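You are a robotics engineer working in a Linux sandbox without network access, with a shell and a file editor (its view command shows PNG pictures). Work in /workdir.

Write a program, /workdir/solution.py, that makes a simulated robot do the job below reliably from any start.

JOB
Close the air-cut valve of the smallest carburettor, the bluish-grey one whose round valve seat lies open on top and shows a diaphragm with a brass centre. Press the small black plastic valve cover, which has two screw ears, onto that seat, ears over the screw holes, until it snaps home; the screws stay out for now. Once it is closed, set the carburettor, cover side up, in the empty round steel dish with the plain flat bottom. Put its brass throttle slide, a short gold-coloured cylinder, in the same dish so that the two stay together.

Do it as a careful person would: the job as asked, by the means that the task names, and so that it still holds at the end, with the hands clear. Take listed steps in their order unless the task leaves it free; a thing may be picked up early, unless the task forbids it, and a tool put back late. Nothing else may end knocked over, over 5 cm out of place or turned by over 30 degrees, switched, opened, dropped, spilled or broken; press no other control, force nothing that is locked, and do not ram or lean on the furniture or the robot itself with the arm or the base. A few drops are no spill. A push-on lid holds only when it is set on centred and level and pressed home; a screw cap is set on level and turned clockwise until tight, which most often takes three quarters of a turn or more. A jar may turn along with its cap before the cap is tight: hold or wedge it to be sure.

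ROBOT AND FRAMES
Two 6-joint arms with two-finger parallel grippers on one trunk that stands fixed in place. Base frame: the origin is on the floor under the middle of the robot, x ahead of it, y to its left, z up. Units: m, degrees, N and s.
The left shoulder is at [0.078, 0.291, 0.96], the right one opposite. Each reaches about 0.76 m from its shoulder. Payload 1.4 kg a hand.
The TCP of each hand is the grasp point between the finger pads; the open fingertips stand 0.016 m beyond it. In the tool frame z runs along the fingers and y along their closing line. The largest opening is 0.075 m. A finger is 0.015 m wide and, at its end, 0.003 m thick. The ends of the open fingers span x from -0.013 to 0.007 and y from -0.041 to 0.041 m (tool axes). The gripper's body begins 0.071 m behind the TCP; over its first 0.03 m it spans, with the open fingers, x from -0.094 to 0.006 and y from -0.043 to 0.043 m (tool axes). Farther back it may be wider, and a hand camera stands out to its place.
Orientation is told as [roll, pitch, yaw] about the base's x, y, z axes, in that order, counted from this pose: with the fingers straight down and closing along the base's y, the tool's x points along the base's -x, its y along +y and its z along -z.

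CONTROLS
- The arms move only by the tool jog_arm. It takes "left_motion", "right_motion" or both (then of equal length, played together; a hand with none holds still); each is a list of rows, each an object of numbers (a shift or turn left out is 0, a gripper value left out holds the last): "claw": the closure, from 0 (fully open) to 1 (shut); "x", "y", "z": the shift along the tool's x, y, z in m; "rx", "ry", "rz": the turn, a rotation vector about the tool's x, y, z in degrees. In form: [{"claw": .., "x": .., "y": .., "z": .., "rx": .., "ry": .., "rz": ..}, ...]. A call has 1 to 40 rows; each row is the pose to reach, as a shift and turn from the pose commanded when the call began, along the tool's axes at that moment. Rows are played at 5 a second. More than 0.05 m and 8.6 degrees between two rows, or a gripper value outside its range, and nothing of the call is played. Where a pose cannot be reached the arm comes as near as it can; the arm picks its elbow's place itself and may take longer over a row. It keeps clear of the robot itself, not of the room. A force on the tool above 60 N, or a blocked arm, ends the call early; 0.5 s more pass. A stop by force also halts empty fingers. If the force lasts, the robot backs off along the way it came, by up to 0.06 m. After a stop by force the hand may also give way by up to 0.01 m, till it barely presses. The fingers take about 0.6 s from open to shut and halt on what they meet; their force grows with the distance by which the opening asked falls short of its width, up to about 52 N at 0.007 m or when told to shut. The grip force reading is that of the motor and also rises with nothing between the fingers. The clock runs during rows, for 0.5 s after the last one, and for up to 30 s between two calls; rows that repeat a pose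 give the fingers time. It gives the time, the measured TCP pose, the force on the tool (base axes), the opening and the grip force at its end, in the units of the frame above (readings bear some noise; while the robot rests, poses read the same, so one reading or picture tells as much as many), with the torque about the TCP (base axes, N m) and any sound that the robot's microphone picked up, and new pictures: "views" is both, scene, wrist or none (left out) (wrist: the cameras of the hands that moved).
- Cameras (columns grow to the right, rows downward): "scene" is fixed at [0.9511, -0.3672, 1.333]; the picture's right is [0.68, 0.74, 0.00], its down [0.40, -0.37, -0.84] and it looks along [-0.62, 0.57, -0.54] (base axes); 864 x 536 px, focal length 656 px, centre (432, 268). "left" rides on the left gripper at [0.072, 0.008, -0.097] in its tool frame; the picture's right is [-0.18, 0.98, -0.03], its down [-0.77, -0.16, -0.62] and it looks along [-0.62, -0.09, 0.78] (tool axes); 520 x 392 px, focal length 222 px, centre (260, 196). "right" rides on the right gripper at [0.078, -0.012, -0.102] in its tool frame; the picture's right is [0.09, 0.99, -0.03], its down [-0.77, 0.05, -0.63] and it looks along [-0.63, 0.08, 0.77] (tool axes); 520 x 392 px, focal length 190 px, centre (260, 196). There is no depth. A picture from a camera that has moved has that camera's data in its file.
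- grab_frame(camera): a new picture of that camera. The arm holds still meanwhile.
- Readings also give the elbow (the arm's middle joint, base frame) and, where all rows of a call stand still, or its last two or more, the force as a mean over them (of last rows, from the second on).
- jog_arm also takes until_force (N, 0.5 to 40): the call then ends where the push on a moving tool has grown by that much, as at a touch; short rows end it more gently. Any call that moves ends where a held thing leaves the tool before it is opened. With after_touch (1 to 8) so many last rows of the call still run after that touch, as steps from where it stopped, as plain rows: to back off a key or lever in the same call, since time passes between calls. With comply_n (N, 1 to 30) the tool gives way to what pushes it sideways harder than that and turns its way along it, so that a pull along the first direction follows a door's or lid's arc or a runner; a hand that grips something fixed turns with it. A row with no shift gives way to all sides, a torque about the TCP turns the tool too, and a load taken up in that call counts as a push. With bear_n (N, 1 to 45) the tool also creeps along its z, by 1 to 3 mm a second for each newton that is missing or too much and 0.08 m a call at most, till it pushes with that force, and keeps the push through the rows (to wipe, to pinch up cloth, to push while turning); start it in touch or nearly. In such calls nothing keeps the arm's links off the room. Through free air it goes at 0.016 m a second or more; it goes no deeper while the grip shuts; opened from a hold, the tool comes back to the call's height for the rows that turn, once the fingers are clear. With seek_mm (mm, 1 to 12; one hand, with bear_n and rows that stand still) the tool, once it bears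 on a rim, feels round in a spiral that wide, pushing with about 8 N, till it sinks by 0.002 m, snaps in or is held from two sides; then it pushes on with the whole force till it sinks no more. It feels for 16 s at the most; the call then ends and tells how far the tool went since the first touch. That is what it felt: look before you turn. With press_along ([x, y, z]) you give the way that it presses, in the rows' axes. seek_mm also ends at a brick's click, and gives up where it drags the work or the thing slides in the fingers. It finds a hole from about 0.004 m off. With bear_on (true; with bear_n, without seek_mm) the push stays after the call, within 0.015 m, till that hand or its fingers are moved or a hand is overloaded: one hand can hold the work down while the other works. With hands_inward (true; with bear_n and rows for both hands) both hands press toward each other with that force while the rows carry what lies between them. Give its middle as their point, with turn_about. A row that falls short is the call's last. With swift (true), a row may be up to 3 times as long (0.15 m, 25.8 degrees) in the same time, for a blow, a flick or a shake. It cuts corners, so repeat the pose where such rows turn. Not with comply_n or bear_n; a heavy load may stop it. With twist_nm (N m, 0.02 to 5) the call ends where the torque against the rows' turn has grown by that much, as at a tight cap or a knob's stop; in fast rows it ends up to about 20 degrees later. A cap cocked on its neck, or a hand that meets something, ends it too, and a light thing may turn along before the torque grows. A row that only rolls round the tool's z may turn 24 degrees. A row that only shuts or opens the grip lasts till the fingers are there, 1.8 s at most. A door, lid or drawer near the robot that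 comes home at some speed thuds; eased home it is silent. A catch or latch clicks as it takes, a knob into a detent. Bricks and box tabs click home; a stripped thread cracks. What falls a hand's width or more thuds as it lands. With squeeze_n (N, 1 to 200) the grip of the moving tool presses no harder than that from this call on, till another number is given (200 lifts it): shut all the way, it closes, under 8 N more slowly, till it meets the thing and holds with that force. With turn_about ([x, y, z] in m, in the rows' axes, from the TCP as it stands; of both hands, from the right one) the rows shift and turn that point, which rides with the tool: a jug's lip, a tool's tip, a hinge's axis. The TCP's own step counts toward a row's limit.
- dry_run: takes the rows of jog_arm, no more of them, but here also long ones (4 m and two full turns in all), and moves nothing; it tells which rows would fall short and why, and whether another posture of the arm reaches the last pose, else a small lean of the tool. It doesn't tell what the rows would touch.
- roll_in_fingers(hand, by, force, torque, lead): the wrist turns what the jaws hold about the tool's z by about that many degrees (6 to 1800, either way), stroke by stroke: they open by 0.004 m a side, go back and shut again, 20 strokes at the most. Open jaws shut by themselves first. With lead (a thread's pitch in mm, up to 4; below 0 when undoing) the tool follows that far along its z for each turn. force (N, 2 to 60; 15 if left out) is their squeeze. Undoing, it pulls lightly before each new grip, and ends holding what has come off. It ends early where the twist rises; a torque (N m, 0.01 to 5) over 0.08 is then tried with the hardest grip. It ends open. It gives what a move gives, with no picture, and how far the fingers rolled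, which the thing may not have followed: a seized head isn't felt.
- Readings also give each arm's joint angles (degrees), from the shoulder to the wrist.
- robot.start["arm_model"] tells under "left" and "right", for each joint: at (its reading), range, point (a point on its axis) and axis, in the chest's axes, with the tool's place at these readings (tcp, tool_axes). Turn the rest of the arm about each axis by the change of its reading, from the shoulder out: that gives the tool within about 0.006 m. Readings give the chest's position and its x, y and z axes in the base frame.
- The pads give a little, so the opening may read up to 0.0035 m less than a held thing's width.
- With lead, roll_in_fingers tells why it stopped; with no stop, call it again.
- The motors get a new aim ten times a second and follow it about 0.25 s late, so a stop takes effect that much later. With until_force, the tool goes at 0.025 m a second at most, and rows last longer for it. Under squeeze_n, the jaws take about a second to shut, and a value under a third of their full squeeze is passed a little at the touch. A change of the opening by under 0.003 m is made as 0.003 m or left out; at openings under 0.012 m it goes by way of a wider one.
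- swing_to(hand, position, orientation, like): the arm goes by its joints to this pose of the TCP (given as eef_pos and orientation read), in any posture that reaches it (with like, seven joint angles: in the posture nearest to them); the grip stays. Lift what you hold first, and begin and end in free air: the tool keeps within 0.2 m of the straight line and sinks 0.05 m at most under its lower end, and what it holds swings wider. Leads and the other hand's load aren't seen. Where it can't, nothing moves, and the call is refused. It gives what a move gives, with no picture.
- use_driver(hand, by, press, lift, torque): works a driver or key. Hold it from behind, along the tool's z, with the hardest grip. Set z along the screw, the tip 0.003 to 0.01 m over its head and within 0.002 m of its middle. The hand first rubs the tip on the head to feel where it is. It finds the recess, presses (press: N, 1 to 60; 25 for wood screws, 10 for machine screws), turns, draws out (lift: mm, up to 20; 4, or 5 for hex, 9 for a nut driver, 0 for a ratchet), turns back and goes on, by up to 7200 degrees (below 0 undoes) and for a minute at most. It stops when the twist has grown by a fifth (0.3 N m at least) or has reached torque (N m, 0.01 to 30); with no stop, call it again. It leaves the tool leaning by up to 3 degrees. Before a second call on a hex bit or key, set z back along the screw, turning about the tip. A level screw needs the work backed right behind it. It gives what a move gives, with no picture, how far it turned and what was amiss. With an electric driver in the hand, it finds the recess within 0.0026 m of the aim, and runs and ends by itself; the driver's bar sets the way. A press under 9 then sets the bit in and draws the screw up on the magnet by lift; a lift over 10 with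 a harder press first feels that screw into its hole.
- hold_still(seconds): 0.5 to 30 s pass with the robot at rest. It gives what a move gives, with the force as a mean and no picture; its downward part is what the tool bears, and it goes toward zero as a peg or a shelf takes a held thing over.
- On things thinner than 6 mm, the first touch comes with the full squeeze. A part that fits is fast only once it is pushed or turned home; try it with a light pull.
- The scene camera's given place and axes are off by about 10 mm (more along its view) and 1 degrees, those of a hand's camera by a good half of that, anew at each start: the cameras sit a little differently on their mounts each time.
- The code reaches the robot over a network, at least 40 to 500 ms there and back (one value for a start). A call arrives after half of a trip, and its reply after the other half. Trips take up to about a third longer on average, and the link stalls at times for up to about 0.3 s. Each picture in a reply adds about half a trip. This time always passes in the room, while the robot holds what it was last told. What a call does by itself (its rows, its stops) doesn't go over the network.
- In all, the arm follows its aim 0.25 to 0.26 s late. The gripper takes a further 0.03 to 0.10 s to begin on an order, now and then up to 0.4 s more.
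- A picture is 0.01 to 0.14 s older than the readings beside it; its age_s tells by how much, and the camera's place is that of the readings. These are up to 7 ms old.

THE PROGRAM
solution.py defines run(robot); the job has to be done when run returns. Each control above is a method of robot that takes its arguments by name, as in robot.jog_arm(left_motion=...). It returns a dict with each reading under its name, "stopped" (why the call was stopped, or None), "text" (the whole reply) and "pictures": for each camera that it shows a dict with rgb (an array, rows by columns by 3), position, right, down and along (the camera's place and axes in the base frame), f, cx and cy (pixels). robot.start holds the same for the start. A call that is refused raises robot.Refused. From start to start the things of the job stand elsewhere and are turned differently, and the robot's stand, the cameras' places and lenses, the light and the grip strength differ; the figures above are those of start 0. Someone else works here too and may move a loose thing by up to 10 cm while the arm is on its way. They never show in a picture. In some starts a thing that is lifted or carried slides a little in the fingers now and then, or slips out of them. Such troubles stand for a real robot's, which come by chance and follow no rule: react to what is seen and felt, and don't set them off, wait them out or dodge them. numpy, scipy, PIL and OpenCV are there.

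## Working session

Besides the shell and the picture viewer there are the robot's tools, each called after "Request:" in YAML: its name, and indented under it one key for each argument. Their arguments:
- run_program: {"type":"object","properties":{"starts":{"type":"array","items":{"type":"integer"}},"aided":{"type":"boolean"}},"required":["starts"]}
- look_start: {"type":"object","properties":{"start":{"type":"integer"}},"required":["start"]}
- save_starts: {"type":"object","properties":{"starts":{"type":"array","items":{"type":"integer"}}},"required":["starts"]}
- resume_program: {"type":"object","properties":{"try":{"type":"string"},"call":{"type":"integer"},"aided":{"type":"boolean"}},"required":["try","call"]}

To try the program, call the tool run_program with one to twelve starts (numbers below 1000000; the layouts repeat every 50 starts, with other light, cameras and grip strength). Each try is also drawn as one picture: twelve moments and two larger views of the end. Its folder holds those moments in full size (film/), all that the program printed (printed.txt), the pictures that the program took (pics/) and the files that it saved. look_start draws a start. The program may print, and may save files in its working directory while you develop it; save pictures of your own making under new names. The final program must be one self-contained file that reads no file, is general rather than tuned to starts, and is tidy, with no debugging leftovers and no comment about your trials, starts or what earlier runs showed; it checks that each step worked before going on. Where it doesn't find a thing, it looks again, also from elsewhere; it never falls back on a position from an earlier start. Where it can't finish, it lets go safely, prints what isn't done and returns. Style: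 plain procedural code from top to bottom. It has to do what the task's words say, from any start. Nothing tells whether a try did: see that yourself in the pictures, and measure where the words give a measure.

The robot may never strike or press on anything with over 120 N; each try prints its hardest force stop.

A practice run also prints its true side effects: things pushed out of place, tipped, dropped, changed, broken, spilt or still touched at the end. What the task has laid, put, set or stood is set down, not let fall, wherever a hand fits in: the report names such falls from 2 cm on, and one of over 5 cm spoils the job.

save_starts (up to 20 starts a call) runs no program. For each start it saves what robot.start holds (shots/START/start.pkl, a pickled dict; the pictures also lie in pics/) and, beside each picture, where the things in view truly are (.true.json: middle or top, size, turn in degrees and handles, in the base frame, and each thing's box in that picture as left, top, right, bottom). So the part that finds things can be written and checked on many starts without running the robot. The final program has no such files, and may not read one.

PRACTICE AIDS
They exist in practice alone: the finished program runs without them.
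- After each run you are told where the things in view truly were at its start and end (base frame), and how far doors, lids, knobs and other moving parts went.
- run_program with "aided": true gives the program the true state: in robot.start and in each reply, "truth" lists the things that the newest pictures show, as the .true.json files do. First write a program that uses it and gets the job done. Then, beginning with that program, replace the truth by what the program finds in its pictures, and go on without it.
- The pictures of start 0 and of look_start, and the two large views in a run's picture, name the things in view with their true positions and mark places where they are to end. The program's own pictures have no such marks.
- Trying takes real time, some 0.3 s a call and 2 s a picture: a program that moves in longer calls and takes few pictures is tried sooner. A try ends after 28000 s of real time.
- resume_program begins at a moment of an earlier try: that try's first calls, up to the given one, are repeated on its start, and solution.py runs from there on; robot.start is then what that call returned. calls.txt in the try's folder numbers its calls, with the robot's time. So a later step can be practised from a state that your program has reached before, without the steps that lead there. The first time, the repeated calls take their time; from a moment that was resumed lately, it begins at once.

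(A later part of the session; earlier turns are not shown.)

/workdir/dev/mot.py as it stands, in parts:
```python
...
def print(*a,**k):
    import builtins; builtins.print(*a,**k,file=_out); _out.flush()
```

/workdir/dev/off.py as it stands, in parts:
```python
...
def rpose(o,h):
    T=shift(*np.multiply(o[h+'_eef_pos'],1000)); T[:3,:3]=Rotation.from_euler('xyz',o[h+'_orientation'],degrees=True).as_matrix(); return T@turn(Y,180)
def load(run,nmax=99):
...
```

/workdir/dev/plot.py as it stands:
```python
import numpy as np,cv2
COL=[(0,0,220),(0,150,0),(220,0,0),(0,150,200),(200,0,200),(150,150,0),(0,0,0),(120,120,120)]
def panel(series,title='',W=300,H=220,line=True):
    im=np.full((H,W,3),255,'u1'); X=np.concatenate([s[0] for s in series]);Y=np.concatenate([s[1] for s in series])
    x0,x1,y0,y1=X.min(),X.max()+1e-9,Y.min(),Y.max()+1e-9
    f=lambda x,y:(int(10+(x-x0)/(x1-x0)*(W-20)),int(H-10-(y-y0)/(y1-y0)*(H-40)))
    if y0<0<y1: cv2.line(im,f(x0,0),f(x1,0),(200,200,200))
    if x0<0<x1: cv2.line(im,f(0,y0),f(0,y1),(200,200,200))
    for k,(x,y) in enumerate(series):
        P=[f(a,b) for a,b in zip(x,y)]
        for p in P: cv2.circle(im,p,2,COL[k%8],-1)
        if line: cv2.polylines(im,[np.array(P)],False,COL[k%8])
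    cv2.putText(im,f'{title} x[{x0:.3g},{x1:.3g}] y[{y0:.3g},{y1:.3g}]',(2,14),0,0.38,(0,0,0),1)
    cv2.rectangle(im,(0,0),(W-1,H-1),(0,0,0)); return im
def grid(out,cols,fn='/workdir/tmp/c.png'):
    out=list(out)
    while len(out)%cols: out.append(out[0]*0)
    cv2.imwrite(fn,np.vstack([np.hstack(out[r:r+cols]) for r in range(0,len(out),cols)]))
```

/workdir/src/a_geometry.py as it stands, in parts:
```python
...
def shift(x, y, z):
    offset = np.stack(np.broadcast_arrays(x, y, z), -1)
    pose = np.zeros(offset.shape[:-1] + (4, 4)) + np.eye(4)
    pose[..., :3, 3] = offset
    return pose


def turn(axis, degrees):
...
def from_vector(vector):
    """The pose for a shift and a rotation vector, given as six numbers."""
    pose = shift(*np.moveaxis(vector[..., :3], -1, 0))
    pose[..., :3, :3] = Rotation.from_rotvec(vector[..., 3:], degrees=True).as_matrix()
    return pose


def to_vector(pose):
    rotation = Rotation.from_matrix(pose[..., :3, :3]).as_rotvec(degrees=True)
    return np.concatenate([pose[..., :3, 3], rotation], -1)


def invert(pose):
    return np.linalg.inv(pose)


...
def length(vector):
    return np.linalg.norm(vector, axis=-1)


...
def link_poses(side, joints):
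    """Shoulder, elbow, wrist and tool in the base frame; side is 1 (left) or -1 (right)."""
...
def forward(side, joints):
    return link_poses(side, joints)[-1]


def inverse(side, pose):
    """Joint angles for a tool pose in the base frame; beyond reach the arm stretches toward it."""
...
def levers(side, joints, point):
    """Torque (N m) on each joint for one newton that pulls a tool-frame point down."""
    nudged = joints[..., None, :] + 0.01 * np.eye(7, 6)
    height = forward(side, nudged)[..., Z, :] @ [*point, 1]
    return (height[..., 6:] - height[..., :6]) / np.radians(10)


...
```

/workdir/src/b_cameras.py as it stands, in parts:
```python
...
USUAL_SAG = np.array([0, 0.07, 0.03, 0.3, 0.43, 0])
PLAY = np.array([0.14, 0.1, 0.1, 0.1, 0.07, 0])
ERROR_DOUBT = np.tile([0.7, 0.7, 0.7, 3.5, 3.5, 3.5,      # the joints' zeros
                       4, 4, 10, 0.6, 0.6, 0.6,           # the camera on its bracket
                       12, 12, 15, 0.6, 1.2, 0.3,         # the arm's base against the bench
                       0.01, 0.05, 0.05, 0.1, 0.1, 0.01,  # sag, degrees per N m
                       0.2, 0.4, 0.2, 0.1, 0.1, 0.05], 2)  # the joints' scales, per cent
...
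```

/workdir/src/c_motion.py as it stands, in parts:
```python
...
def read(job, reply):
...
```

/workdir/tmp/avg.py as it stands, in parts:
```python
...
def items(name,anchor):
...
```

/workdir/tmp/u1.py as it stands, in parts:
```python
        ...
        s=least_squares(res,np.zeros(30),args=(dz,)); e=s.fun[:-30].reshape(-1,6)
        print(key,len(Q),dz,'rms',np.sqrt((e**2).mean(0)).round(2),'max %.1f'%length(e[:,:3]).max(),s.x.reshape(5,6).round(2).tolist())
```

```bash
cd /workdir && cat > tmp/u2.py <<'E'
exec(open('/workdir/dev/off.py').read())
D=pickle.load(open('tmp/loose.pkl','rb'))
np.set_printoptions(precision=1,formatter={'float':lambda x:'%6.1f'%x})
for key in sys.argv[1:]:
    L=D[key]
    side=L[0][0]; print(key)
    for _,q,T,n in sorted(L,key=lambda l:l[1][2]):
        R=forward(side,q)
        print('%4d'%n,q,'dq',inverse(side,T)-q,'dp',(T-R)[:3,3],'z',R[:3,2].round(1))
E
python tmp/u2.py 032_start87:1 026_start39:0
```

```text
032_start87:1
  37 [  26.0   60.1   21.3   62.2  -46.8  -68.4] dq [  -2.2    6.4  -11.4   13.3   -1.0   -0.7] dp [  -8.0  -24.5  -10.8] z [  -0.1    0.8   -0.6]
  42 [  39.4   49.5   28.8   70.8  -14.5  109.4] dq [  -2.6    6.6  -10.8   12.6   -1.1   -1.8] dp [   1.3  -26.3  -13.8] z [   0.1    0.4   -0.9]
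  35 [  59.3   56.9   31.3   52.5   17.6 -106.4] dq [  -3.0    4.2   -5.7    8.1   -2.1   -3.1] dp [  13.4  -25.9  -23.3] z [   0.5    0.2   -0.9]
  53 [  67.7   50.2   39.2   56.4   44.9   52.4] dq [  -3.4    2.0   -1.4    4.0   -1.9   -4.6] dp [  17.8  -28.9  -14.9] z [   0.7   -0.0   -0.7]
 201 [  32.7   50.8   39.4   49.3    5.3 -107.0] dq [  -2.2    5.1   -8.0   10.1   -1.8   -1.4] dp [  -2.6  -21.6  -21.1] z [   0.4    0.2   -0.9]
  33 [  48.5   52.5   40.6   29.1   15.4   16.9] dq [  -2.7    5.9   -9.5   10.9   -2.5   -2.3] dp [   9.1  -24.6  -23.1] z [   0.6    0.3   -0.7]
 238 [  25.7   46.5   42.7   52.3    3.2  -26.0] dq [  -2.0    6.2  -10.0   11.2   -1.4   -1.1] dp [  -5.9  -18.9  -12.0] z [   0.4    0.1   -0.9]
  99 [  37.6   50.3   47.8   27.6   17.7  -91.6] dq [  -2.3    5.3   -8.1    9.6   -2.4   -1.8] dp [   6.9  -17.8  -25.9] z [   0.7    0.1   -0.7]
 214 [  30.0   49.2   50.5   21.7   15.3   18.3] dq [  -2.1    6.0  -10.0   11.4   -2.1   -1.4] dp [   0.9  -19.0  -21.6] z [   0.7    0.1   -0.7]
  49 [  46.4   45.3   51.8   21.9   -7.4  -58.4] dq [  -2.7    5.1   -7.6   10.4   -2.6   -2.2] dp [   9.5  -22.0  -26.9] z [   0.4    0.6   -0.7]
 101 [  39.1   47.2   51.8   20.9   -3.1  108.2] dq [  -2.7    5.8   -8.8   11.2   -2.7   -2.3] dp [   9.6  -21.0  -30.3] z [   0.5    0.5   -0.7]
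  79 [   6.2   41.8   53.7   54.4  -29.7   75.9] dq [  -1.6    6.6  -10.2   11.7   -1.1   -1.1] dp [  -1.8  -11.8   -8.4] z [   0.2    0.5   -0.8]
 171 [  17.9   45.8   61.1   11.2  -23.2  -25.2] dq [  -1.8    5.6   -9.4   11.9   -1.7   -1.1] dp [  -0.8  -15.3  -21.2] z [   0.5    0.6   -0.6]
 199 [  31.2   35.2   64.0   50.4   -3.5  -94.5] dq [  -2.4    5.7   -8.2    9.8   -1.4   -2.3] dp [   1.9  -17.8  -13.2] z [   0.2    0.2   -1.0]
  51 [  41.4   27.1   74.5   28.0   -9.5  100.9] dq [  -3.3    5.0   -6.2    9.6   -2.5   -3.2] dp [   9.7  -21.7  -23.6] z [   0.3    0.5   -0.8]
 168 [  32.2   19.6   91.5   18.9   -6.9  -98.6] dq [  -2.9    4.8   -5.7    8.5   -2.4   -2.5] dp [   5.4  -16.9  -22.2] z [   0.4    0.4   -0.8]
  44 [  56.4   18.0   97.0    1.3   22.7   50.7] dq [  -4.2    3.0   -2.4    6.0   -4.0   -3.4] dp [  14.2  -25.0  -27.2] z [   0.7    0.4   -0.6]
  46 [  22.0   15.8   97.5    6.8  -23.9    6.4] dq [  -2.4    5.7   -7.2    9.9   -2.2   -2.1] dp [   5.4  -13.4  -17.5] z [   0.5    0.6   -0.6]
  40 [  49.6    5.3  108.8   14.0    3.4  -98.3] dq [  -4.5    3.6   -2.6    6.2   -3.6   -3.7] dp [  10.0  -22.1  -24.9] z [   0.4    0.4   -0.8]
026_start39:0
  62 [   8.3   55.2   24.4   51.3   -3.6  107.9] dq [   0.4    3.3   -5.5    7.9   -1.2   -3.1] dp [ -16.8    5.9  -17.8] z [   0.6    0.1   -0.8]
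 197 [ -11.0   53.3   25.8   59.7   -1.2 -102.1] dq [   0.7    4.3   -7.4    8.5   -1.4   -2.6] dp [  -7.1   13.2  -14.0] z [   0.5   -0.1   -0.9]
  90 [ -19.9   52.2   28.2   66.9    2.0   77.5] dq [   0.7    5.3   -8.9    9.1   -1.1   -2.5] dp [ -10.2   13.4  -10.0] z [   0.3   -0.1   -0.9]
  21 [ -46.8   58.7   29.2   63.9  -27.2   99.2] dq [   1.1    6.3  -10.9    9.4   -1.3   -1.3] dp [   4.5   15.6   -7.4] z [   0.5    0.2   -0.9]
 272 [  -5.4   53.3   33.6   48.0   -0.2 -104.8] dq [   0.5    4.0   -6.8    8.1   -1.3   -2.6] dp [  -6.2   10.5  -14.7] z [   0.5   -0.0   -0.9]
  11 [ -49.6   51.8   34.9   78.0  -45.0  -84.4] dq [   1.3    5.0   -8.1    7.2   -1.7   -1.1] dp [   8.2   13.3   -1.8] z [   0.6    0.4   -0.7]
 232 [   1.7   53.9   34.9   46.4   24.2 -106.5] dq [   0.5    4.0   -6.6    8.0   -1.4   -2.7] dp [  -3.3    8.7  -15.6] z [   0.5   -0.4   -0.8]
  13 [ -16.2   53.4   36.8   62.9   22.1 -108.2] dq [   0.8    4.7   -8.0    8.7   -1.5   -2.3] dp [  -0.7   12.5  -10.7] z [   0.1   -0.4   -0.9]
  88 [ -33.2   55.9   37.2   47.5  -31.8   88.2] dq [   0.8    5.6   -9.6    8.9   -1.1   -1.7] dp [   1.2   11.4   -9.0] z [   0.6    0.2   -0.8]
 243 [ -55.4   57.1   37.6   47.1  -47.6  -64.0] dq [   1.3    4.1   -6.1    6.0   -1.1   -0.5] dp [   8.7   14.1   -9.7] z [   0.8    0.2   -0.6]
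 268 [   3.4   53.2   38.2   54.2   22.2 -105.2] dq [   0.4    3.9   -6.6    7.8   -1.4   -2.8] dp [  -4.6    7.5  -11.6] z [   0.3   -0.4   -0.9]
  60 [ -16.9   44.4   43.1   56.0  -12.1  104.9] dq [   0.4    5.1   -8.5    8.6   -1.0   -2.4] dp [  -4.2    8.7   -9.1] z [   0.4    0.1   -0.9]
 240 [  -8.6   46.1   47.7   47.9   -1.2 -107.0] dq [   0.3    4.5   -7.6    8.1   -1.4   -2.4] dp [  -1.3    8.2  -11.1] z [   0.4   -0.0   -0.9]
 277 [ -31.1   45.6   49.8   58.1   -8.9  106.7] dq [   0.8    4.6   -7.6    8.1   -1.3   -1.9] dp [  -0.7   13.7   -6.1] z [   0.3    0.0   -1.0]
   9 [ -27.2   43.3   50.0   43.3   12.8   20.1] dq [   0.8    4.7   -7.7    8.4   -1.3   -1.8] dp [  -0.8   12.0   -9.2] z [   0.3   -0.4   -0.8]
 237 [ -27.2   46.7   51.7   50.4  -17.5  109.3] dq [   0.7    4.4   -7.3    7.9   -1.2   -2.1] dp [  -1.1   11.6   -7.3] z [   0.4    0.1   -0.9]
  64 [ -13.2   44.2   53.5   30.7   16.1 -106.2] dq [   0.5    4.3   -6.8    7.8   -1.4   -2.0] dp [   4.1    9.1  -17.3] z [   0.5   -0.4   -0.8]
 270 [  -7.5   39.0   57.2   28.2    3.4  -94.0] dq [   0.4    4.1   -6.3    7.4   -1.2   -2.4] dp [   2.2    7.2  -16.4] z [   0.7   -0.1   -0.7]
 275 [ -20.9   40.7   57.7   35.1    4.9  108.8] dq [   0.6    4.1   -6.4    7.6   -1.2   -2.1] dp [  -2.0   11.4  -15.9] z [   0.5   -0.3   -0.8]
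 234 [  -8.7   36.0   60.4   44.5   -0.3  -95.8] dq [   0.4    3.9   -5.9    7.0   -1.2   -2.4] dp [  -0.6    7.4  -10.9] z [   0.4   -0.1   -0.9]
  68 [   3.4   34.9   64.3   71.6   29.7  -95.4] dq [  -0.0    3.8   -6.1    6.5   -1.5   -2.9] dp [   2.7    3.4   -2.7] z [  -0.0   -0.5   -0.9]
 195 [ -29.9   37.9   65.3   31.2  -17.8  107.4] dq [   0.8    3.6   -5.4    6.8   -0.9   -1.8] dp [   0.9   11.6  -12.4] z [   0.6    0.0   -0.8]
 279 [ -19.6   32.8   73.7   22.1  -25.8  -96.9] dq [   0.6    3.5   -4.8    6.3   -1.0   -1.9] dp [   1.5    8.8  -14.2] z [   0.7    0.2   -0.7]
  28 [  -9.2   28.7   82.7   23.3   29.4  -92.4] dq [   0.4    3.4   -5.0    6.7   -1.5   -2.2] dp [   5.4    6.3  -12.2] z [   0.4   -0.6   -0.7]
  16 [ -35.2   24.3   83.6   25.1  -19.4 -110.2] dq [   1.1    3.1   -3.6    5.4   -1.0   -1.3] dp [   4.7   12.8  -14.8] z [   0.6   -0.0   -0.8]
  30 [ -10.9   17.5   88.4   36.8   35.8   98.4] dq [   0.4    3.4   -4.4    6.2   -1.4   -2.2] dp [  -3.1    8.0  -11.5] z [   0.2   -0.6   -0.7]
  19 [ -42.7   18.2   99.9   12.7  -18.3  109.6] dq [   1.5    2.9   -2.9    5.0   -0.7   -1.2] dp [   4.4   14.6  -15.2] z [   0.6   -0.1   -0.8]
  26 [  -8.6   -7.2  119.3    6.7   24.5  -10.3] dq [   0.5    3.7   -2.8    4.1   -1.0   -2.1] dp [   1.2    4.4  -13.2] z [   0.6   -0.5   -0.6]
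```

```bash
cd /workdir && cat > tmp/u3.py <<'E'
exec(open('/workdir/dev/off.py').read())
np.set_printoptions(precision=1,formatter={'float':lambda x:'%6.1f'%x})
job,allv,log=pickle.load(open('/workdir/runs/032_start87/job.pkl','rb'))
for n in (0,37,42,35,53,201,33,238,99,79,51,40):
    o=[l[2] for l in log[:n+1] if 'right_eef_pos' in l[2]][-1]
    q=inverse(-1,rpose(o,'right')); print(n,q,np.array(o['right_joint angles']),np.array(o['right_elbow'])*1000-link_poses(-1,q)[1][:3,3])
print(log[0][2]['arm_model']['right'])
E
python tmp/u3.py
```

```text
0 [   0.2   26.7   79.8   59.5    0.2   -0.4] [   0.3   26.7    0.0   93.5   59.5   90.2   -0.4] [   0.4    0.6    0.3]
37 [  25.9   60.1   21.3   62.2  -46.8  -68.4] [  25.9   60.1    0.0   35.2   62.1   43.2  -68.4] [  -0.0    0.1    0.4]
42 [  39.3   49.5   28.8   70.8  -14.5  109.4] [  39.3   49.4    0.0   42.7   70.8   75.5  109.4] [  -0.9    0.5    0.4]
35 [  59.4   56.9   31.3   52.5   17.6 -106.4] [  59.4   57.0    0.0   44.9   52.6  107.6 -106.4] [   0.3    0.4   -0.1]
53 [  67.8   50.2   39.2   56.4   44.9   52.4] [  67.8   50.2    0.0   52.9   56.4  134.9   52.4] [  -0.3   -0.5   -0.1]
201 [  32.9   50.8   39.4   49.3    5.3 -107.0] [  32.9   50.8    0.0   53.2   49.2   95.3 -107.1] [   0.4    0.1    0.3]
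33 [  48.6   52.5   40.6   29.1   15.4   16.9] [  48.7   52.5    0.0   54.4   29.3  105.4   17.0] [   0.5   -0.2    0.4]
238 [  25.9   46.5   42.7   52.3    3.2  -26.0] [  25.9   46.4    0.0   56.7   52.2   93.2  -26.0] [  -0.5   -0.3    0.2]
99 [  37.8   50.3   47.8   27.6   17.7  -91.6] [  37.8   50.3    0.0   61.6   27.6  107.7  -91.5] [  -0.3    0.4    0.1]
79 [   6.3   41.8   53.7   54.4  -29.7   75.9] [   6.4   41.8    0.0   67.3   54.4   60.3   75.9] [   0.3    0.3   -0.3]
51 [  41.2   27.1   74.5   28.0   -9.5  100.9] [  41.2   27.1    0.0   88.2   28.1   80.5  100.9] [  -0.4   -0.5    0.0]
40 [  49.7    5.3  108.8   14.0    3.4  -98.3] [  49.7    5.3    0.0  122.5   14.0   93.4  -98.3] [   0.2    0.2    0.1]
{'at': [0.25, 26.74, 0.0, 93.55, 59.54, 90.24, -0.36], 'range': [[-148.0, 173.0], [-88.0, 118.0], [0.0, 0.0], [2.0, 175.0], [-88.0, 88.0], [2.0, 178.0], [-118.0, 118.0]], 'point': [[0.06, -0.3, -0.0409], [0.08, -0.2999, 0.0], [0.08, -0.2999, 0.0], [0.1988, -0.2994, 0.2358], [0.4406, -0.2983, 0.164], [0.4803, -0.2982, 0.0901], [0.4409, -0.2985, 0.0547]], 'axis': [[0.0, 0.0, 1.0], [-0.0044, 1.0, 0.0], [0.0, 0.0, 0.0], [-0.0044, 1.0, 0.0], [-0.0044, 1.0, 0.0], [-1.0, -0.0044, -0.0031], [0.0031, -0.0042, -1.0]], 'slides': [False, False, False, False, False, False, False], 'tcp': [0.3974, -0.2995, -0.0764], 'tool_axes': [[-0.9999, -0.0108, -0.0031], [-0.0107, 0.9999, -0.0043], [0.0031, -0.0042, -1.0]]}
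```

```bash
cd /workdir && cat > tmp/u4.py <<'E'
exec(open('/workdir/dev/off.py').read())
from scipy.optimize import least_squares
D=pickle.load(open('tmp/loose.pkl','rb'))
def jac(side,q):
    P=forward(side,q[:,None,:]+.01*np.eye(7,6)); R=P[:,:6]@invert(P[:,6:])
    return np.concatenate([(P[:,:6]-P[:,6:])[...,:3,3]/1000,np.stack([R[...,2,1],R[...,0,2],R[...,1,0]],-1)],-1).transpose(0,2,1)/np.radians(.01)
def dls(side,q,c,lam,w):
    J=jac(side,q)*np.repeat([1,w],3)[:,None]; e=np.zeros((len(q),6)); e[:,:3]=c/1000
    return np.degrees(J.transpose(0,2,1)@np.linalg.solve(J@J.transpose(0,2,1)+lam**2*np.eye(6),e[...,None]))[...,0]
for key,L in D.items():
    side=L[0][0]; Q=np.array([l[1] for l in L]); T=np.array([l[2] for l in L]); N=np.array([l[3] for l in L])
    w=12*levers(side,Q,(-30,0,-100))
    def model(p,mode):
        zero,mount,base,sag,scale=p[:30].reshape(5,6); c=p[30:33]; lam=.03*np.exp(p[33]); ww=np.exp(p[34])*.5
        d=dls(side,Q,c,lam,ww)
        if mode=='B':
            for _ in range(6): d=.5*d+.5*dls(side,Q+d,c,lam,ww)
        q=Q+d+zero+scale/100*(Q-[0,35,60,55,0,0])+(sag+USUAL_SAG)*w+PLAY*np.tanh(w/.05)
        return shift(450,0,880)@from_vector(base)@shift(-450,0,-880)@forward(side,q)@from_vector(mount)
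    def res(p,mode):
        M=model(p,mode); e=np.c_[(M-T)[:,:3,3],to_vector(invert(T)@M)[:,3:]*4]
        d=np.r_[ERROR_DOUBT[:30],20,20,20,2,2]; d[12:15]=3
        return np.r_[e.ravel(),p/d*.5]
    for mode in 'AB':
        p=np.zeros(35); p[30]=10
        s=least_squares(res,p,args=(mode,)); e=s.fun[:-35].reshape(-1,6)
        print(key,len(Q),mode,'rms',np.sqrt((e**2).mean(0)).round(2),'max %.1f'%length(e[:,:3]).max(),s.x[:30].reshape(5,6)[:3].round(1).tolist(),s.x[30:33].round(1),(np.exp(s.x[33:])*[.03,.5]).round(3).tolist())
E
python tmp/u4.py
```

```text
032_start87:1 19 A rms [1.24 1.27 1.01 0.62 0.56 1.38] max 3.9 [[-0.4, -0.4, -0.3, 8.0, -1.5, -0.0], [-1.2, -0.4, -2.8, 0.2, 0.1, 0.0], [-0.7, 3.0, 3.0, -0.2, -1.1, -0.3]] [35.2 -6.5 -6.5] [0.035, 0.693]
032_start87:1 19 B rms [1.19 1.53 0.96 0.73 0.51 1.34] max 3.9 [[-0.5, -0.6, -0.5, 8.4, -1.4, 0.1], [-1.1, -0.3, -2.4, 0.2, 0.1, 0.0], [7.0, 4.3, 2.9, -0.1, -1.1, -0.0]] [28.  -9.4 -9.3] [0.069, 1.342]
026_start39:0 28 A rms [0.68 1.23 0.56 0.69 0.4  0.78] max 3.9 [[0.2, 0.3, -0.2, 4.9, -1.0, -2.4], [-0.4, 0.1, -1.1, 0.0, -0.0, -0.1], [-3.9, -3.7, 1.7, 0.2, -1.0, 0.5]] [25.1  3.6  1.3] [0.006, 1.817]
026_start39:0 28 B rms [0.5  1.22 0.55 0.65 0.39 0.78] max 3.8 [[0.1, 0.0, 0.1, 4.8, -1.1, -2.4], [-0.5, 0.1, -1.6, 0.0, -0.0, -0.1], [0.6, -7.5, 1.6, 0.1, -1.0, 0.5]] [22.5  9.   0.1] [0.04, 7.193]
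023_start13:1 8 A rms [0.61 0.5  0.52 0.3  0.35 0.2 ] max 1.7 [[0.2, 0.3, 0.4, -7.1, -0.1, 2.4], [-0.6, 0.5, -0.5, -0.1, 0.2, 0.1], [-0.3, -3.0, 0.0, 0.0, -0.5, 0.2]] [-25.7  -4.9  14.6] [0.053, 1.375]
023_start13:1 8 B rms [0.61 0.54 0.58 0.27 0.38 0.21] max 1.8 [[0.3, -0.2, 0.6, -6.8, -0.1, 2.4], [-0.4, 0.5, -0.2, -0.1, 0.2, 0.1], [-2.7, -4.0, 1.2, 0.0, -0.5, 0.2]] [-21.3  -4.1   9.8] [0.049, 1.174]
032_start16:1 34 A rms [1.54 0.67 0.71 0.4  0.4  0.36] max 7.6 [[-0.2, 0.5, 0.6, -4.1, -2.3, -3.6], [-1.6, 0.0, -2.7, 0.2, -0.1, -0.1], [-9.1, -2.9, 5.5, 0.1, -0.8, -0.3]] [0.7 1.7 1.2] [0.047, 0.018]
032_start16:1 34 B rms [1.54 0.67 0.71 0.4  0.4  0.36] max 7.6 [[-0.2, 0.5, 0.6, -4.1, -2.3, -3.6], [-1.6, 0.0, -2.7, 0.2, -0.1, -0.1], [-9.1, -2.9, 5.5, 0.1, -0.8, -0.3]] [0.7 1.7 1.3] [0.048, 0.018]
027_start9:1 16 A rms [0.74 0.35 0.4  0.26 0.24 0.22] max 2.6 [[0.9, -0.4, 0.1, -4.5, 0.7, -2.6], [-1.0, 0.1, -2.4, -0.1, -0.2, -0.1], [-14.0, -0.3, 4.4, -0.1, -0.8, -0.5]] [  5.2 -10.8  -6.6] [0.93, 0.599]
027_start9:1 16 B rms [0.67 0.42 0.39 0.23 0.26 0.24] max 2.3 [[0.1, -0.0, 0.2, -4.9, 0.9, -2.7], [-1.0, 0.2, -2.3, -0.1, -0.2, -0.1], [-2.5, -2.4, -0.8, -0.0, -0.8, 0.1]] [-15.3   5.1   8. ] [0.006, 0.531]
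```

```bash
cd /workdir && cat >> tmp/u4.py <<'E'
    if len(sys.argv)>1 and key in sys.argv:
        np.set_printoptions(precision=1,formatter={'float':lambda x:'%6.1f'%x})
        M=model(s.x,'B')
        for i in np.argsort(Q[:,0]):
            S=turn(Z,-Q[i,0]); print('%4d'%N[i],Q[i],S[:3,:3]@(T-M)[i,:3,3],to_vector(S@T[i]@invert(M[i])@invert(S))[3:]*10)
E
python tmp/u4.py 032_start87:1 026_start39:0 032_start16:1 | grep -v rms
```

```text
  79 [   6.2   41.8   53.7   54.4  -29.7   75.9] [  -1.1   -2.0   -1.5] [  -0.6    1.0   -1.3]
 171 [  17.9   45.8   61.1   11.2  -23.2  -25.2] [  -2.1   -0.0   -0.3] [  -0.5    1.9    0.2]
  46 [  22.0   15.8   97.5    6.8  -23.9    6.4] [   0.8    0.5    0.4] [  -0.8   -0.1    3.7]
 238 [  25.7   46.5   42.7   52.3    3.2  -26.0] [  -1.8    0.5   -0.0] [   0.2    1.3   -3.5]
  37 [  26.0   60.1   21.3   62.2  -46.8  -68.4] [  -1.3   -2.4    2.8] [   2.0    3.4  -10.0]
 214 [  30.0   49.2   50.5   21.7   15.3   18.3] [  -0.7    1.3    0.2] [  -0.5    1.6   -1.1]
 199 [  31.2   35.2   64.0   50.4   -3.5  -94.5] [   2.6   -0.2   -0.8] [  -2.3   -0.7    4.0]
 168 [  32.2   19.6   91.5   18.9   -6.9  -98.6] [   0.5   -1.0    0.3] [  -2.3   -0.3    2.8]
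 201 [  32.7   50.8   39.4   49.3    5.3 -107.0] [  -2.1    0.5   -0.1] [   0.4    0.8   -3.6]
  99 [  37.6   50.3   47.8   27.6   17.7  -91.6] [   0.1    1.1   -0.5] [   0.1    0.1   -0.2]
 101 [  39.1   47.2   51.8   20.9   -3.1  108.2] [   1.3    0.8   -0.9] [  -0.7    0.7    2.1]
  42 [  39.4   49.5   28.8   70.8  -14.5  109.4] [   0.2    1.3    1.8] [  -0.6    0.7   -5.3]
  51 [  41.4   27.1   74.5   28.0   -9.5  100.9] [   1.3    0.2   -0.8] [  -1.5   -0.7    3.9]
  49 [  46.4   45.3   51.8   21.9   -7.4  -58.4] [   2.1    1.0    0.3] [  -0.1   -0.9    2.2]
  33 [  48.5   52.5   40.6   29.1   15.4   16.9] [   2.1    1.1    0.4] [  -0.5   -1.0    1.8]
  40 [  49.6    5.3  108.8   14.0    3.4  -98.3] [  -1.3   -1.8    0.2] [   0.6   -0.8    1.6]
  44 [  56.4   18.0   97.0    1.3   22.7   50.7] [  -1.3   -1.3    0.3] [  -0.5   -2.0    2.4]
  35 [  59.3   56.9   31.3   52.5   17.6 -106.4] [   1.3    0.1   -0.8] [  -0.2   -2.1    2.1]
  53 [  67.7   50.2   39.2   56.4   44.9   52.4] [  -1.1   -2.3   -1.0] [  -0.9   -3.7    2.4]
 243 [ -55.4   57.1   37.6   47.1  -47.6  -64.0] [   0.1    0.3   -0.2] [   0.7   -1.5    1.0]
  11 [ -49.6   51.8   34.9   78.0  -45.0  -84.4] [   0.3    1.0    0.2] [   1.7   -1.2    2.0]
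  21 [ -46.8   58.7   29.2   63.9  -27.2   99.2] [   0.5    0.3   -0.0] [   0.3   -0.5    0.3]
  19 [ -42.7   18.2   99.9   12.7  -18.3  109.6] [  -1.0    0.9   -0.6] [   0.0   -0.5    0.7]
  16 [ -35.2   24.3   83.6   25.1  -19.4 -110.2] [   0.0   -0.0   -0.2] [   0.9   -1.4   -0.8]
  88 [ -33.2   55.9   37.2   47.5  -31.8   88.2] [   0.7   -0.5   -0.0] [   0.1   -0.8   -0.1]
 277 [ -31.1   45.6   49.8   58.1   -8.9  106.7] [   0.3   -0.3    0.3] [   0.1   -0.2   -0.3]
 195 [ -29.9   37.9   65.3   31.2  -17.8  107.4] [   0.0   -0.5    0.4] [  -0.3   -1.5   -1.0]
   9 [ -27.2   43.3   50.0   43.3   12.8   20.1] [   0.8   -0.1    0.7] [   0.5   -0.7   -0.6]
 237 [ -27.2   46.7   51.7   50.4  -17.5  109.3] [   0.2   -0.9    0.1] [   0.6   -0.7   -0.4]
 275 [ -20.9   40.7   57.7   35.1    4.9  108.8] [  -0.1   -0.6   -0.8] [   0.6    0.1   -0.9]
  90 [ -19.9   52.2   28.2   66.9    2.0   77.5] [  -1.2    0.4   -0.6] [  -1.4    3.4    3.1]
 279 [ -19.6   32.8   73.7   22.1  -25.8  -96.9] [   0.2   -1.1   -0.5] [   0.2   -0.6   -2.5]
  60 [ -16.9   44.4   43.1   56.0  -12.1  104.9] [   0.9   -1.2    0.7] [  -0.9   -0.7   -1.0]
  13 [ -16.2   53.4   36.8   62.9   22.1 -108.2] [  -0.7    1.2   -0.2] [  -0.9    2.4    2.4]
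  64 [ -13.2   44.2   53.5   30.7   16.1 -106.2] [   0.2   -0.7   -0.9] [   0.9   -0.4   -2.0]
 197 [ -11.0   53.3   25.8   59.7   -1.2 -102.1] [   0.2    2.0    1.5] [  -0.9    2.7    4.1]
  30 [ -10.9   17.5   88.4   36.8   35.8   98.4] [  -0.5   -0.4   -0.3] [   0.8    0.5   -1.9]
  28 [  -9.2   28.7   82.7   23.3   29.4  -92.4] [   0.0   -1.0    0.1] [   1.2   -0.7   -2.4]
 234 [  -8.7   36.0   60.4   44.5   -0.3  -95.8] [   0.4   -1.3   -0.4] [  -1.7   -1.0   -2.0]
  26 [  -8.6   -7.2  119.3    6.7   24.5  -10.3] [   0.1    0.1   -0.0] [   0.5   -2.1   -3.7]
 240 [  -8.6   46.1   47.7   47.9   -1.2 -107.0] [   0.8   -1.5    0.4] [   0.6   -1.2   -1.9]
 270 [  -7.5   39.0   57.2   28.2    3.4  -94.0] [   0.7   -1.4   -0.2] [  -1.0   -0.8   -2.2]
 272 [  -5.4   53.3   33.6   48.0   -0.2 -104.8] [  -0.8    0.9    0.5] [  -1.3    1.5    0.9]
 232 [   1.7   53.9   34.9   46.4   24.2 -106.5] [  -0.6    1.8   -0.4] [  -0.0    3.1    0.6]
  68 [   3.4   34.9   64.3   71.6   29.7  -95.4] [   0.4   -1.2   -0.2] [   1.5   -0.5   -3.0]
 268 [   3.4   53.2   38.2   54.2   22.2 -105.2] [  -1.1    1.3   -0.2] [  -0.4    2.0    0.3]
  62 [   8.3   55.2   24.4   51.3   -3.6  107.9] [   0.3    3.6    1.2] [  -0.2    4.2    3.1]
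  45 [   6.3    8.6  110.0   18.6  -51.4  -82.9] [  -0.3    1.6    0.3] [   0.8   -1.3    0.0]
 143 [  13.1   34.5   71.7   64.7    2.2    3.1] [   0.4    0.2   -0.1] [  -1.2   -0.3    0.2]
 107 [  13.8   12.4  107.3   25.6  -26.3  -41.6] [   0.8    1.3    0.4] [  -0.9   -1.0    0.1]
  41 [  22.4   58.5   19.8   79.6  -47.9 -103.5] [   6.3   -3.2   -2.9] [   1.6    2.0   -0.4]
  96 [  22.5   42.6   56.6   70.4    7.2   88.6] [  -0.7    0.4    0.4] [   0.2    0.3   -0.1]
 140 [  22.6   33.1   72.4   72.2    6.1   92.9] [   0.3    0.2   -0.1] [  -1.3   -0.5   -0.6]
 183 [  22.6   30.3   75.8   61.6    7.5  112.4] [   0.1   -0.1    0.2] [   0.2    0.8   -0.1]
 100 [  23.0   32.4   72.6   60.4    1.3  -80.0] [  -0.1    0.8   -0.0] [  -0.9    0.8   -0.5]
 179 [  26.1   55.5   40.8   41.1  -21.0  109.5] [   0.0   -0.2    0.5] [   0.5   -1.1    0.8]
  90 [  27.2   51.7   45.5   43.2  -14.6   99.6] [  -0.7    0.3    1.1] [  -0.3   -1.0    0.4]
 156 [  29.1   58.0   33.3   79.3    2.0 -106.0] [   0.4   -0.9   -0.9] [   1.1    1.1    0.8]
  84 [  31.7   30.8   70.9   79.7  -20.9   24.2] [   0.4    0.4   -0.4] [  -1.0   -0.8    1.3]
 158 [  32.3   35.8   64.0   70.6    1.9 -102.9] [  -0.9    1.1    0.1] [  -0.1    2.6    0.8]
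 119 [  32.7   15.0  118.8    1.2    7.8   11.2] [   0.4   -0.3   -0.3] [  -1.0    2.0    0.5]
 188 [  34.2   -1.6  131.3   -3.7    9.8   11.5] [   0.7    0.0   -0.1] [  -0.4   -0.2   -0.5]
  43 [  35.0   -2.0  118.7    9.9  -29.5   98.9] [   0.1    0.3    0.1] [   0.5    1.2    0.1]
  52 [  36.1   39.6   65.6   26.4  -29.4   88.4] [  -0.1    0.6    0.2] [  -0.7    0.1    1.2]
 185 [  36.4   27.4   80.0   59.5  -10.4  -99.0] [  -0.3    0.7   -0.2] [  -1.2    0.9    0.2]
 222 [  36.5   59.2   31.4   47.7    6.2  101.3] [   0.7   -1.5   -0.1] [   1.9   -0.2    0.5]
 181 [  36.7   52.3   37.3   71.7    9.5   93.8] [  -1.0    0.4    0.2] [   1.0   -0.5   -1.1]
  94 [  38.0   51.7   39.6   85.2   -8.5  -39.2] [  -0.6    0.7   -0.0] [  -1.5   -1.4    0.6]
  92 [  44.8   61.1   20.6   62.9   -0.1  -94.9] [   2.0   -3.2   -1.5] [   1.8    0.1   -0.6]
 220 [  45.1   55.5   31.9   56.1   -1.9  -99.8] [  -1.5    0.8    0.3] [  -1.6   -1.0   -0.4]
  35 [  46.4   52.7   31.3   78.5   -3.5  107.9] [  -1.5   -0.1    0.4] [  -0.5   -1.4   -0.4]
 138 [  47.6   38.1   67.6   72.2   13.5  -83.5] [  -0.2    0.8   -0.2] [   0.3   -1.2   -1.1]
 202 [  49.2   52.5   47.5   37.1   34.4   42.6] [  -0.9   -0.3    0.4] [  -0.9    0.7    0.8]
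  33 [  52.0   37.9   60.3   35.7   -3.0  -11.3] [   0.2    0.9    0.5] [   0.4   -0.8   -0.3]
 102 [  54.0   55.3   35.0   53.5    0.3   78.8] [  -0.8   -0.0    0.8] [  -0.6   -1.3   -0.1]
 218 [  54.3   61.6   23.9   69.2   21.1  -96.7] [  -1.8    0.3    0.7] [   0.3   -1.7   -0.7]
  47 [  59.0   21.2   89.1   16.6   -6.4 -106.0] [  -0.0    0.9    0.0] [   0.0    0.9    0.2]
  50 [  61.9   57.2   22.4   75.5   29.5   22.9] [  -0.6   -0.2    1.1] [  -0.1   -2.2    0.2]
 104 [  64.8   44.8   52.4   48.3   -3.3  -99.0] [  -0.5    0.6   -0.3] [  -2.1    1.4   -0.6]
  38 [  66.3   49.5   39.3   67.0   21.0 -109.1] [  -0.9    0.3   -0.3] [   0.3    0.4   -1.1]
  54 [  66.6   15.0  102.5    2.6   31.3   -0.7] [   0.4    0.6   -0.3] [  -0.5    1.9    0.2]
```

```bash
cd /workdir && cat > tmp/u5.py <<'E'
exec(open('/workdir/tmp/u4.py').read().split('for key,L')[0])
# per-view free share s of a constant Cartesian shift
np.set_printoptions(precision=1,formatter={'float':lambda x:'%6.1f'%x})
for key in sys.argv[1:]:
    L=D[key]
    side=L[0][0]; Q=np.array([l[1] for l in L]); T=np.array([l[2] for l in L]); N=np.array([l[3] for l in L])
    w=12*levers(side,Q,(-30,0,-100))
    use=Q[:,2]>(58 if '87' in key else 46)
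    def model(p):
        zero,mount,base,sag,scale=p[:30].reshape(5,6)
        q=Q+zero+scale/100*(Q-[0,35,60,55,0,0])+(sag+USUAL_SAG)*w+PLAY*np.tanh(w/.05)
        return shift(450,0,880)@from_vector(base)@shift(-450,0,-880)@forward(side,q)@from_vector(mount)
    def res(p):
        M=model(p); e=np.c_[(M-T)[:,:3,3],to_vector(invert(T)@M)[:,3:]*4][use]
        return np.r_[e.ravel(),p/ERROR_DOUBT[:30]*.5]
    s=least_squares(res,np.zeros(30)); M=model(s.x); print(key,s.x.reshape(5,6)[:3].round(1).tolist())
    for i in np.argsort(Q[:,2]):
        S=turn(Z,-Q[i,0]); print('%4d'%N[i],Q[i],(T-M)[i,:3,3],S[:3,:3]@(T-M)[i,:3,3],to_vector(S@T[i]@invert(M[i])@invert(S))[3:]*10, inverse(side,T[i])-inverse(side,M[i]))
E
python tmp/u5.py 032_start87:1 026_start39:0 | cut -c1-200
```

```text
032_start87:1 [[-0.5, 0.1, 0.3, 6.2, -1.8, -0.1], [-0.8, 0.2, -2.6, 0.2, 0.1, -0.0], [29.2, -4.2, -2.2, -0.4, -0.6, 0.0]]
  37 [  26.0   60.1   21.3   62.2  -46.8  -68.4] [ -13.3   -6.5    1.3] [ -14.8    0.0    1.3] [   1.0    3.3  -12.9] [  -0.0   -0.7    0.0   -0.4    0.2    1.9]
  42 [  39.4   49.5   28.8   70.8  -14.5  109.4] [  -7.7   -4.1    1.1] [  -8.5    1.7    1.1] [  -1.9    1.1   -6.2] [   0.2   -4.5    8.0   -3.7    0.3    0.9]
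  35 [  59.3   56.9   31.3   52.5   17.6 -106.4] [  -0.6    0.8    1.3] [   0.4    0.9    1.3] [  -1.4   -3.1    2.6] [   0.1   -0.6    1.0   -0.8    0.1   -0.2]
  53 [  67.7   50.2   39.2   56.4   44.9   52.4] [   1.1   -0.2    2.0] [   0.2   -1.1    2.0] [  -3.3   -3.0    3.8] [  -0.0   -0.8    1.1   -1.1    0.2   -0.7]
 201 [  32.7   50.8   39.4   49.3    5.3 -107.0] [  -6.5   -3.2    0.7] [  -7.2    0.8    0.7] [   1.0   -1.0   -5.0] [   0.1   -3.2    5.9   -2.8    0.1    0.6]
  33 [  48.5   52.5   40.6   29.1   15.4   16.9] [  -0.4    0.5    2.3] [   0.1    0.6    2.3] [  -0.8   -2.9    0.2] [   0.1   -0.4    0.4   -0.3    0.1    0.0]
 238 [  25.7   46.5   42.7   52.3    3.2  -26.0] [  -6.7   -3.2    0.3] [  -7.4    0.0    0.3] [   0.4    0.3   -5.6] [  -0.0   -3.0    5.5   -2.4    0.1    0.5]
  99 [  37.6   50.3   47.8   27.6   17.7  -91.6] [  -2.1   -0.2    1.2] [  -1.8    1.2    1.2] [   1.1   -2.4   -1.5] [   0.1   -0.8    1.3   -0.6    0.0    0.3]
 214 [  30.0   49.2   50.5   21.7   15.3   18.3] [  -3.1   -1.3    1.7] [  -3.3    0.4    1.7] [   0.5   -0.5   -3.8] [   0.1   -1.2    1.8   -0.6    0.2    0.4]
  49 [  46.4   45.3   51.8   21.9   -7.4  -58.4] [  -0.1    1.5    2.0] [   1.0    1.2    2.0] [   0.3   -2.5    0.4] [   0.1   -0.0   -0.3    0.0    0.0    0.1]
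 101 [  39.1   47.2   51.8   20.9   -3.1  108.2] [  -1.1   -0.2    0.2] [  -1.0    0.6    0.2] [   0.0   -0.4   -0.2] [   0.1   -0.4    0.7   -0.3    0.0    0.1]
  79 [   6.2   41.8   53.7   54.4  -29.7   75.9] [  -6.9   -2.7   -2.1] [  -7.2   -2.0   -2.1] [  -0.7    3.7   -4.2] [  -0.2   -2.3    4.5   -2.0    0.1    0.2]
 171 [  17.9   45.8   61.1   11.2  -23.2  -25.2] [  -3.2   -1.4    0.8] [  -3.5   -0.4    0.8] [   1.2    1.2   -3.9] [  -0.0   -1.0    1.7   -0.7    0.1    0.4]
 199 [  31.2   35.2   64.0   50.4   -3.5  -94.5] [   0.3    0.5   -0.0] [   0.5    0.3   -0.0] [  -2.1   -0.3    2.7] [   0.1    0.1   -0.1   -0.0    0.2   -0.2]
  51 [  41.4   27.1   74.5   28.0   -9.5  100.9] [  -0.2    0.3   -0.6] [   0.1    0.4   -0.6] [  -1.4   -0.0    2.1] [   0.0    0.1   -0.1   -0.0    0.0   -0.2]
 168 [  32.2   19.6   91.5   18.9   -6.9  -98.6] [   1.0    0.4    0.5] [   1.1   -0.2    0.5] [  -0.6   -0.3    0.5] [  -0.0    0.2   -0.3    0.2    0.0   -0.1]
  44 [  56.4   18.0   97.0    1.3   22.7   50.7] [   0.8   -0.6   -0.1] [  -0.0   -1.0   -0.1] [   0.6   -1.9    1.0] [  -0.2   -0.1    0.2   -0.4   -0.3   -0.2]
  46 [  22.0   15.8   97.5    6.8  -23.9    6.4] [   1.3    1.1    0.2] [   1.6    0.5    0.2] [   0.9    0.9   -0.1] [   0.1    0.4   -0.6    0.2   -0.0    0.1]
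  40 [  49.6    5.3  108.8   14.0    3.4  -98.3] [  -0.0   -0.3   -0.8] [  -0.3   -0.2   -0.8] [   2.5   -0.4    0.4] [  -0.1   -0.0    0.2   -0.2   -0.3   -0.0]
026_start39:0 [[0.3, -0.1, -0.5, 5.1, -1.0, -2.5], [-0.7, -0.1, -1.9, 0.1, -0.0, -0.1], [17.7, -1.5, -1.1, 0.2, -0.8, -0.0]]
  62 [   8.3   55.2   24.4   51.3   -3.6  107.9] [ -11.3    6.0   -2.7] [ -10.4    7.6   -2.7] [  -0.0    4.2    7.5] [   0.7   -4.6    9.0   -4.0   -0.0   -0.1]
 197 [ -11.0   53.3   25.8   59.7   -1.2 -102.1] [  -6.6    4.8   -1.7] [  -7.4    3.5   -1.7] [  -1.0    3.6    6.3] [   0.3   -4.3    8.5   -3.8   -0.0   -0.3]
  90 [ -19.9   52.2   28.2   66.9    2.0   77.5] [  -5.7    3.5   -2.8] [  -6.5    1.3   -2.8] [  -1.3    3.6    4.3] [   0.2   -4.5    9.3   -4.5    0.1   -0.3]
  21 [ -46.8   58.7   29.2   63.9  -27.2   99.2] [  -0.1    0.2   -0.2] [  -0.2    0.1   -0.2] [   0.6    0.4   -1.2] [   0.0   -0.3    0.6   -0.4   -0.0    0.1]
 272 [  -5.4   53.3   33.6   48.0   -0.2 -104.8] [  -5.6    3.6   -1.1] [  -5.9    3.0   -1.1] [  -1.5    2.2    3.6] [   0.3   -2.9    5.6   -2.5    0.1   -0.1]
  11 [ -49.6   51.8   34.9   78.0  -45.0  -84.4] [   0.6   -0.3    0.0] [   0.6    0.3    0.0] [   1.8    0.6    0.6] [  -0.0    0.5   -0.9    0.5   -0.2   -0.1]
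 232 [   1.7   53.9   34.9   46.4   24.2 -106.5] [  -5.7    3.5   -1.7] [  -5.6    3.6   -1.7] [  -0.3    3.5    3.7] [   0.4   -2.6    5.2   -2.3    0.0   -0.0]
  13 [ -16.2   53.4   36.8   62.9   22.1 -108.2] [  -3.8    2.5   -1.0] [  -4.3    1.3   -1.0] [  -1.4    3.1    3.4] [   0.2   -1.9    3.7   -1.6    0.1   -0.2]
  88 [ -33.2   55.9   37.2   47.5  -31.8   88.2] [  -0.4    0.6    0.1] [  -0.6    0.3    0.1] [   0.4   -0.2    0.3] [   0.0   -0.3    0.6   -0.3   -0.0    0.0]
 243 [ -55.4   57.1   37.6   47.1  -47.6  -64.0] [  -0.2   -1.2   -0.1] [   0.9   -0.8   -0.1] [   0.9    0.3    0.0] [  -0.1    0.4   -0.8    0.5   -0.1   -0.1]
 268 [   3.4   53.2   38.2   54.2   22.2 -105.2] [  -5.2    2.8   -1.1] [  -5.0    3.1   -1.1] [  -0.7    2.5    3.4] [   0.3   -2.1    4.1   -1.8    0.1   -0.0]
  60 [ -16.9   44.4   43.1   56.0  -12.1  104.9] [  -0.5    0.4    0.3] [  -0.6    0.2    0.3] [  -0.9   -0.4    0.6] [   0.0   -0.2    0.4   -0.2    0.1   -0.0]
 240 [  -8.6   46.1   47.7   47.9   -1.2 -107.0] [  -0.6    0.2    0.2] [  -0.6    0.1    0.2] [   0.4   -0.4    0.4] [  -0.0   -0.3    0.5   -0.2   -0.1   -0.0]
 277 [ -31.1   45.6   49.8   58.1   -8.9  106.7] [   0.0   -0.1    0.3] [   0.1   -0.0    0.3] [   0.1    0.3   -0.3] [  -0.0    0.0   -0.1    0.1   -0.0    0.0]
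   9 [ -27.2   43.3   50.0   43.3   12.8   20.1] [   0.2    0.1    0.5] [   0.1    0.2    0.5] [   0.7   -0.3    0.1] [  -0.0   -0.0   -0.1    0.1   -0.1    0.0]
 237 [ -27.2   46.7   51.7   50.4  -17.5  109.3] [  -0.2   -0.1    0.3] [  -0.1   -0.2    0.3] [   0.7   -0.3    0.1] [  -0.0   -0.1    0.1   -0.0   -0.1   -0.0]
  64 [ -13.2   44.2   53.5   30.7   16.1 -106.2] [  -0.3    0.4   -0.7] [  -0.4    0.3   -0.7] [   0.6    0.1   -0.2] [   0.0   -0.1    0.3   -0.2   -0.0    0.1]
 270 [  -7.5   39.0   57.2   28.2    3.4  -94.0] [   0.5    0.4   -0.1] [   0.4    0.4   -0.1] [  -1.2   -0.1    0.6] [   0.1    0.1   -0.1    0.0    0.1   -0.1]
 275 [ -20.9   40.7   57.7   35.1    4.9  108.8] [  -0.1    0.3   -0.5] [  -0.2    0.3   -0.5] [   0.4    0.1    0.5] [   0.0   -0.0    0.2   -0.1   -0.0   -0.0]
 234 [  -8.7   36.0   60.4   44.5   -0.3  -95.8] [   0.0    0.0   -0.3] [   0.0    0.0   -0.3] [  -1.9   -0.1    0.3] [   0.1   -0.0    0.1   -0.1    0.2   -0.0]
  68 [   3.4   34.9   64.3   71.6   29.7  -95.4] [   0.2   -0.3    0.1] [   0.2   -0.3    0.1] [   0.7    0.2   -0.2] [  -0.1    0.1   -0.2    0.1   -0.1   -0.1]
 195 [ -29.9   37.9   65.3   31.2  -17.8  107.4] [   0.2   -0.1    0.7] [   0.3    0.0    0.7] [  -0.4   -1.1   -0.3] [   0.0   -0.1   -0.0   -0.0    0.1    0.0]
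 279 [ -19.6   32.8   73.7   22.1  -25.8  -96.9] [   0.1   -0.2   -0.3] [   0.1   -0.1   -0.3] [  -0.2    0.5   -0.4] [  -0.0    0.1   -0.1    0.0    0.0    0.0]
  28 [  -9.2   28.7   82.7   23.3   29.4  -92.4] [   0.1   -0.4    0.6] [   0.2   -0.4    0.6] [   0.8   -0.2   -0.4] [  -0.1   -0.0   -0.2    0.2   -0.1    0.0]
  16 [ -35.2   24.3   83.6   25.1  -19.4 -110.2] [  -0.1   -0.6   -0.3] [   0.3   -0.5   -0.3] [   0.1    0.2   -0.4] [  -0.1    0.1   -0.1    0.0   -0.0   -0.0]
  30 [ -10.9   17.5   88.4   36.8   35.8   98.4] [  -0.2   -0.2   -0.0] [  -0.1   -0.2   -0.0] [   0.1    0.7    0.1] [  -0.0    0.0   -0.0    0.1   -0.0   -0.0]
  19 [ -42.7   18.2   99.9   12.7  -18.3  109.6] [  -0.3    0.5   -0.6] [  -0.5    0.2   -0.6] [  -0.9    0.5    0.3] [   0.0   -0.0    0.1   -0.0    0.1   -0.0]
  26 [  -8.6   -7.2  119.3    6.7   24.5  -10.3] [   0.3    0.1    0.2] [   0.3    0.1    0.2] [  -0.1   -1.4   -0.8] [   0.0    0.0    0.0   -0.1    0.1    0.1]
```

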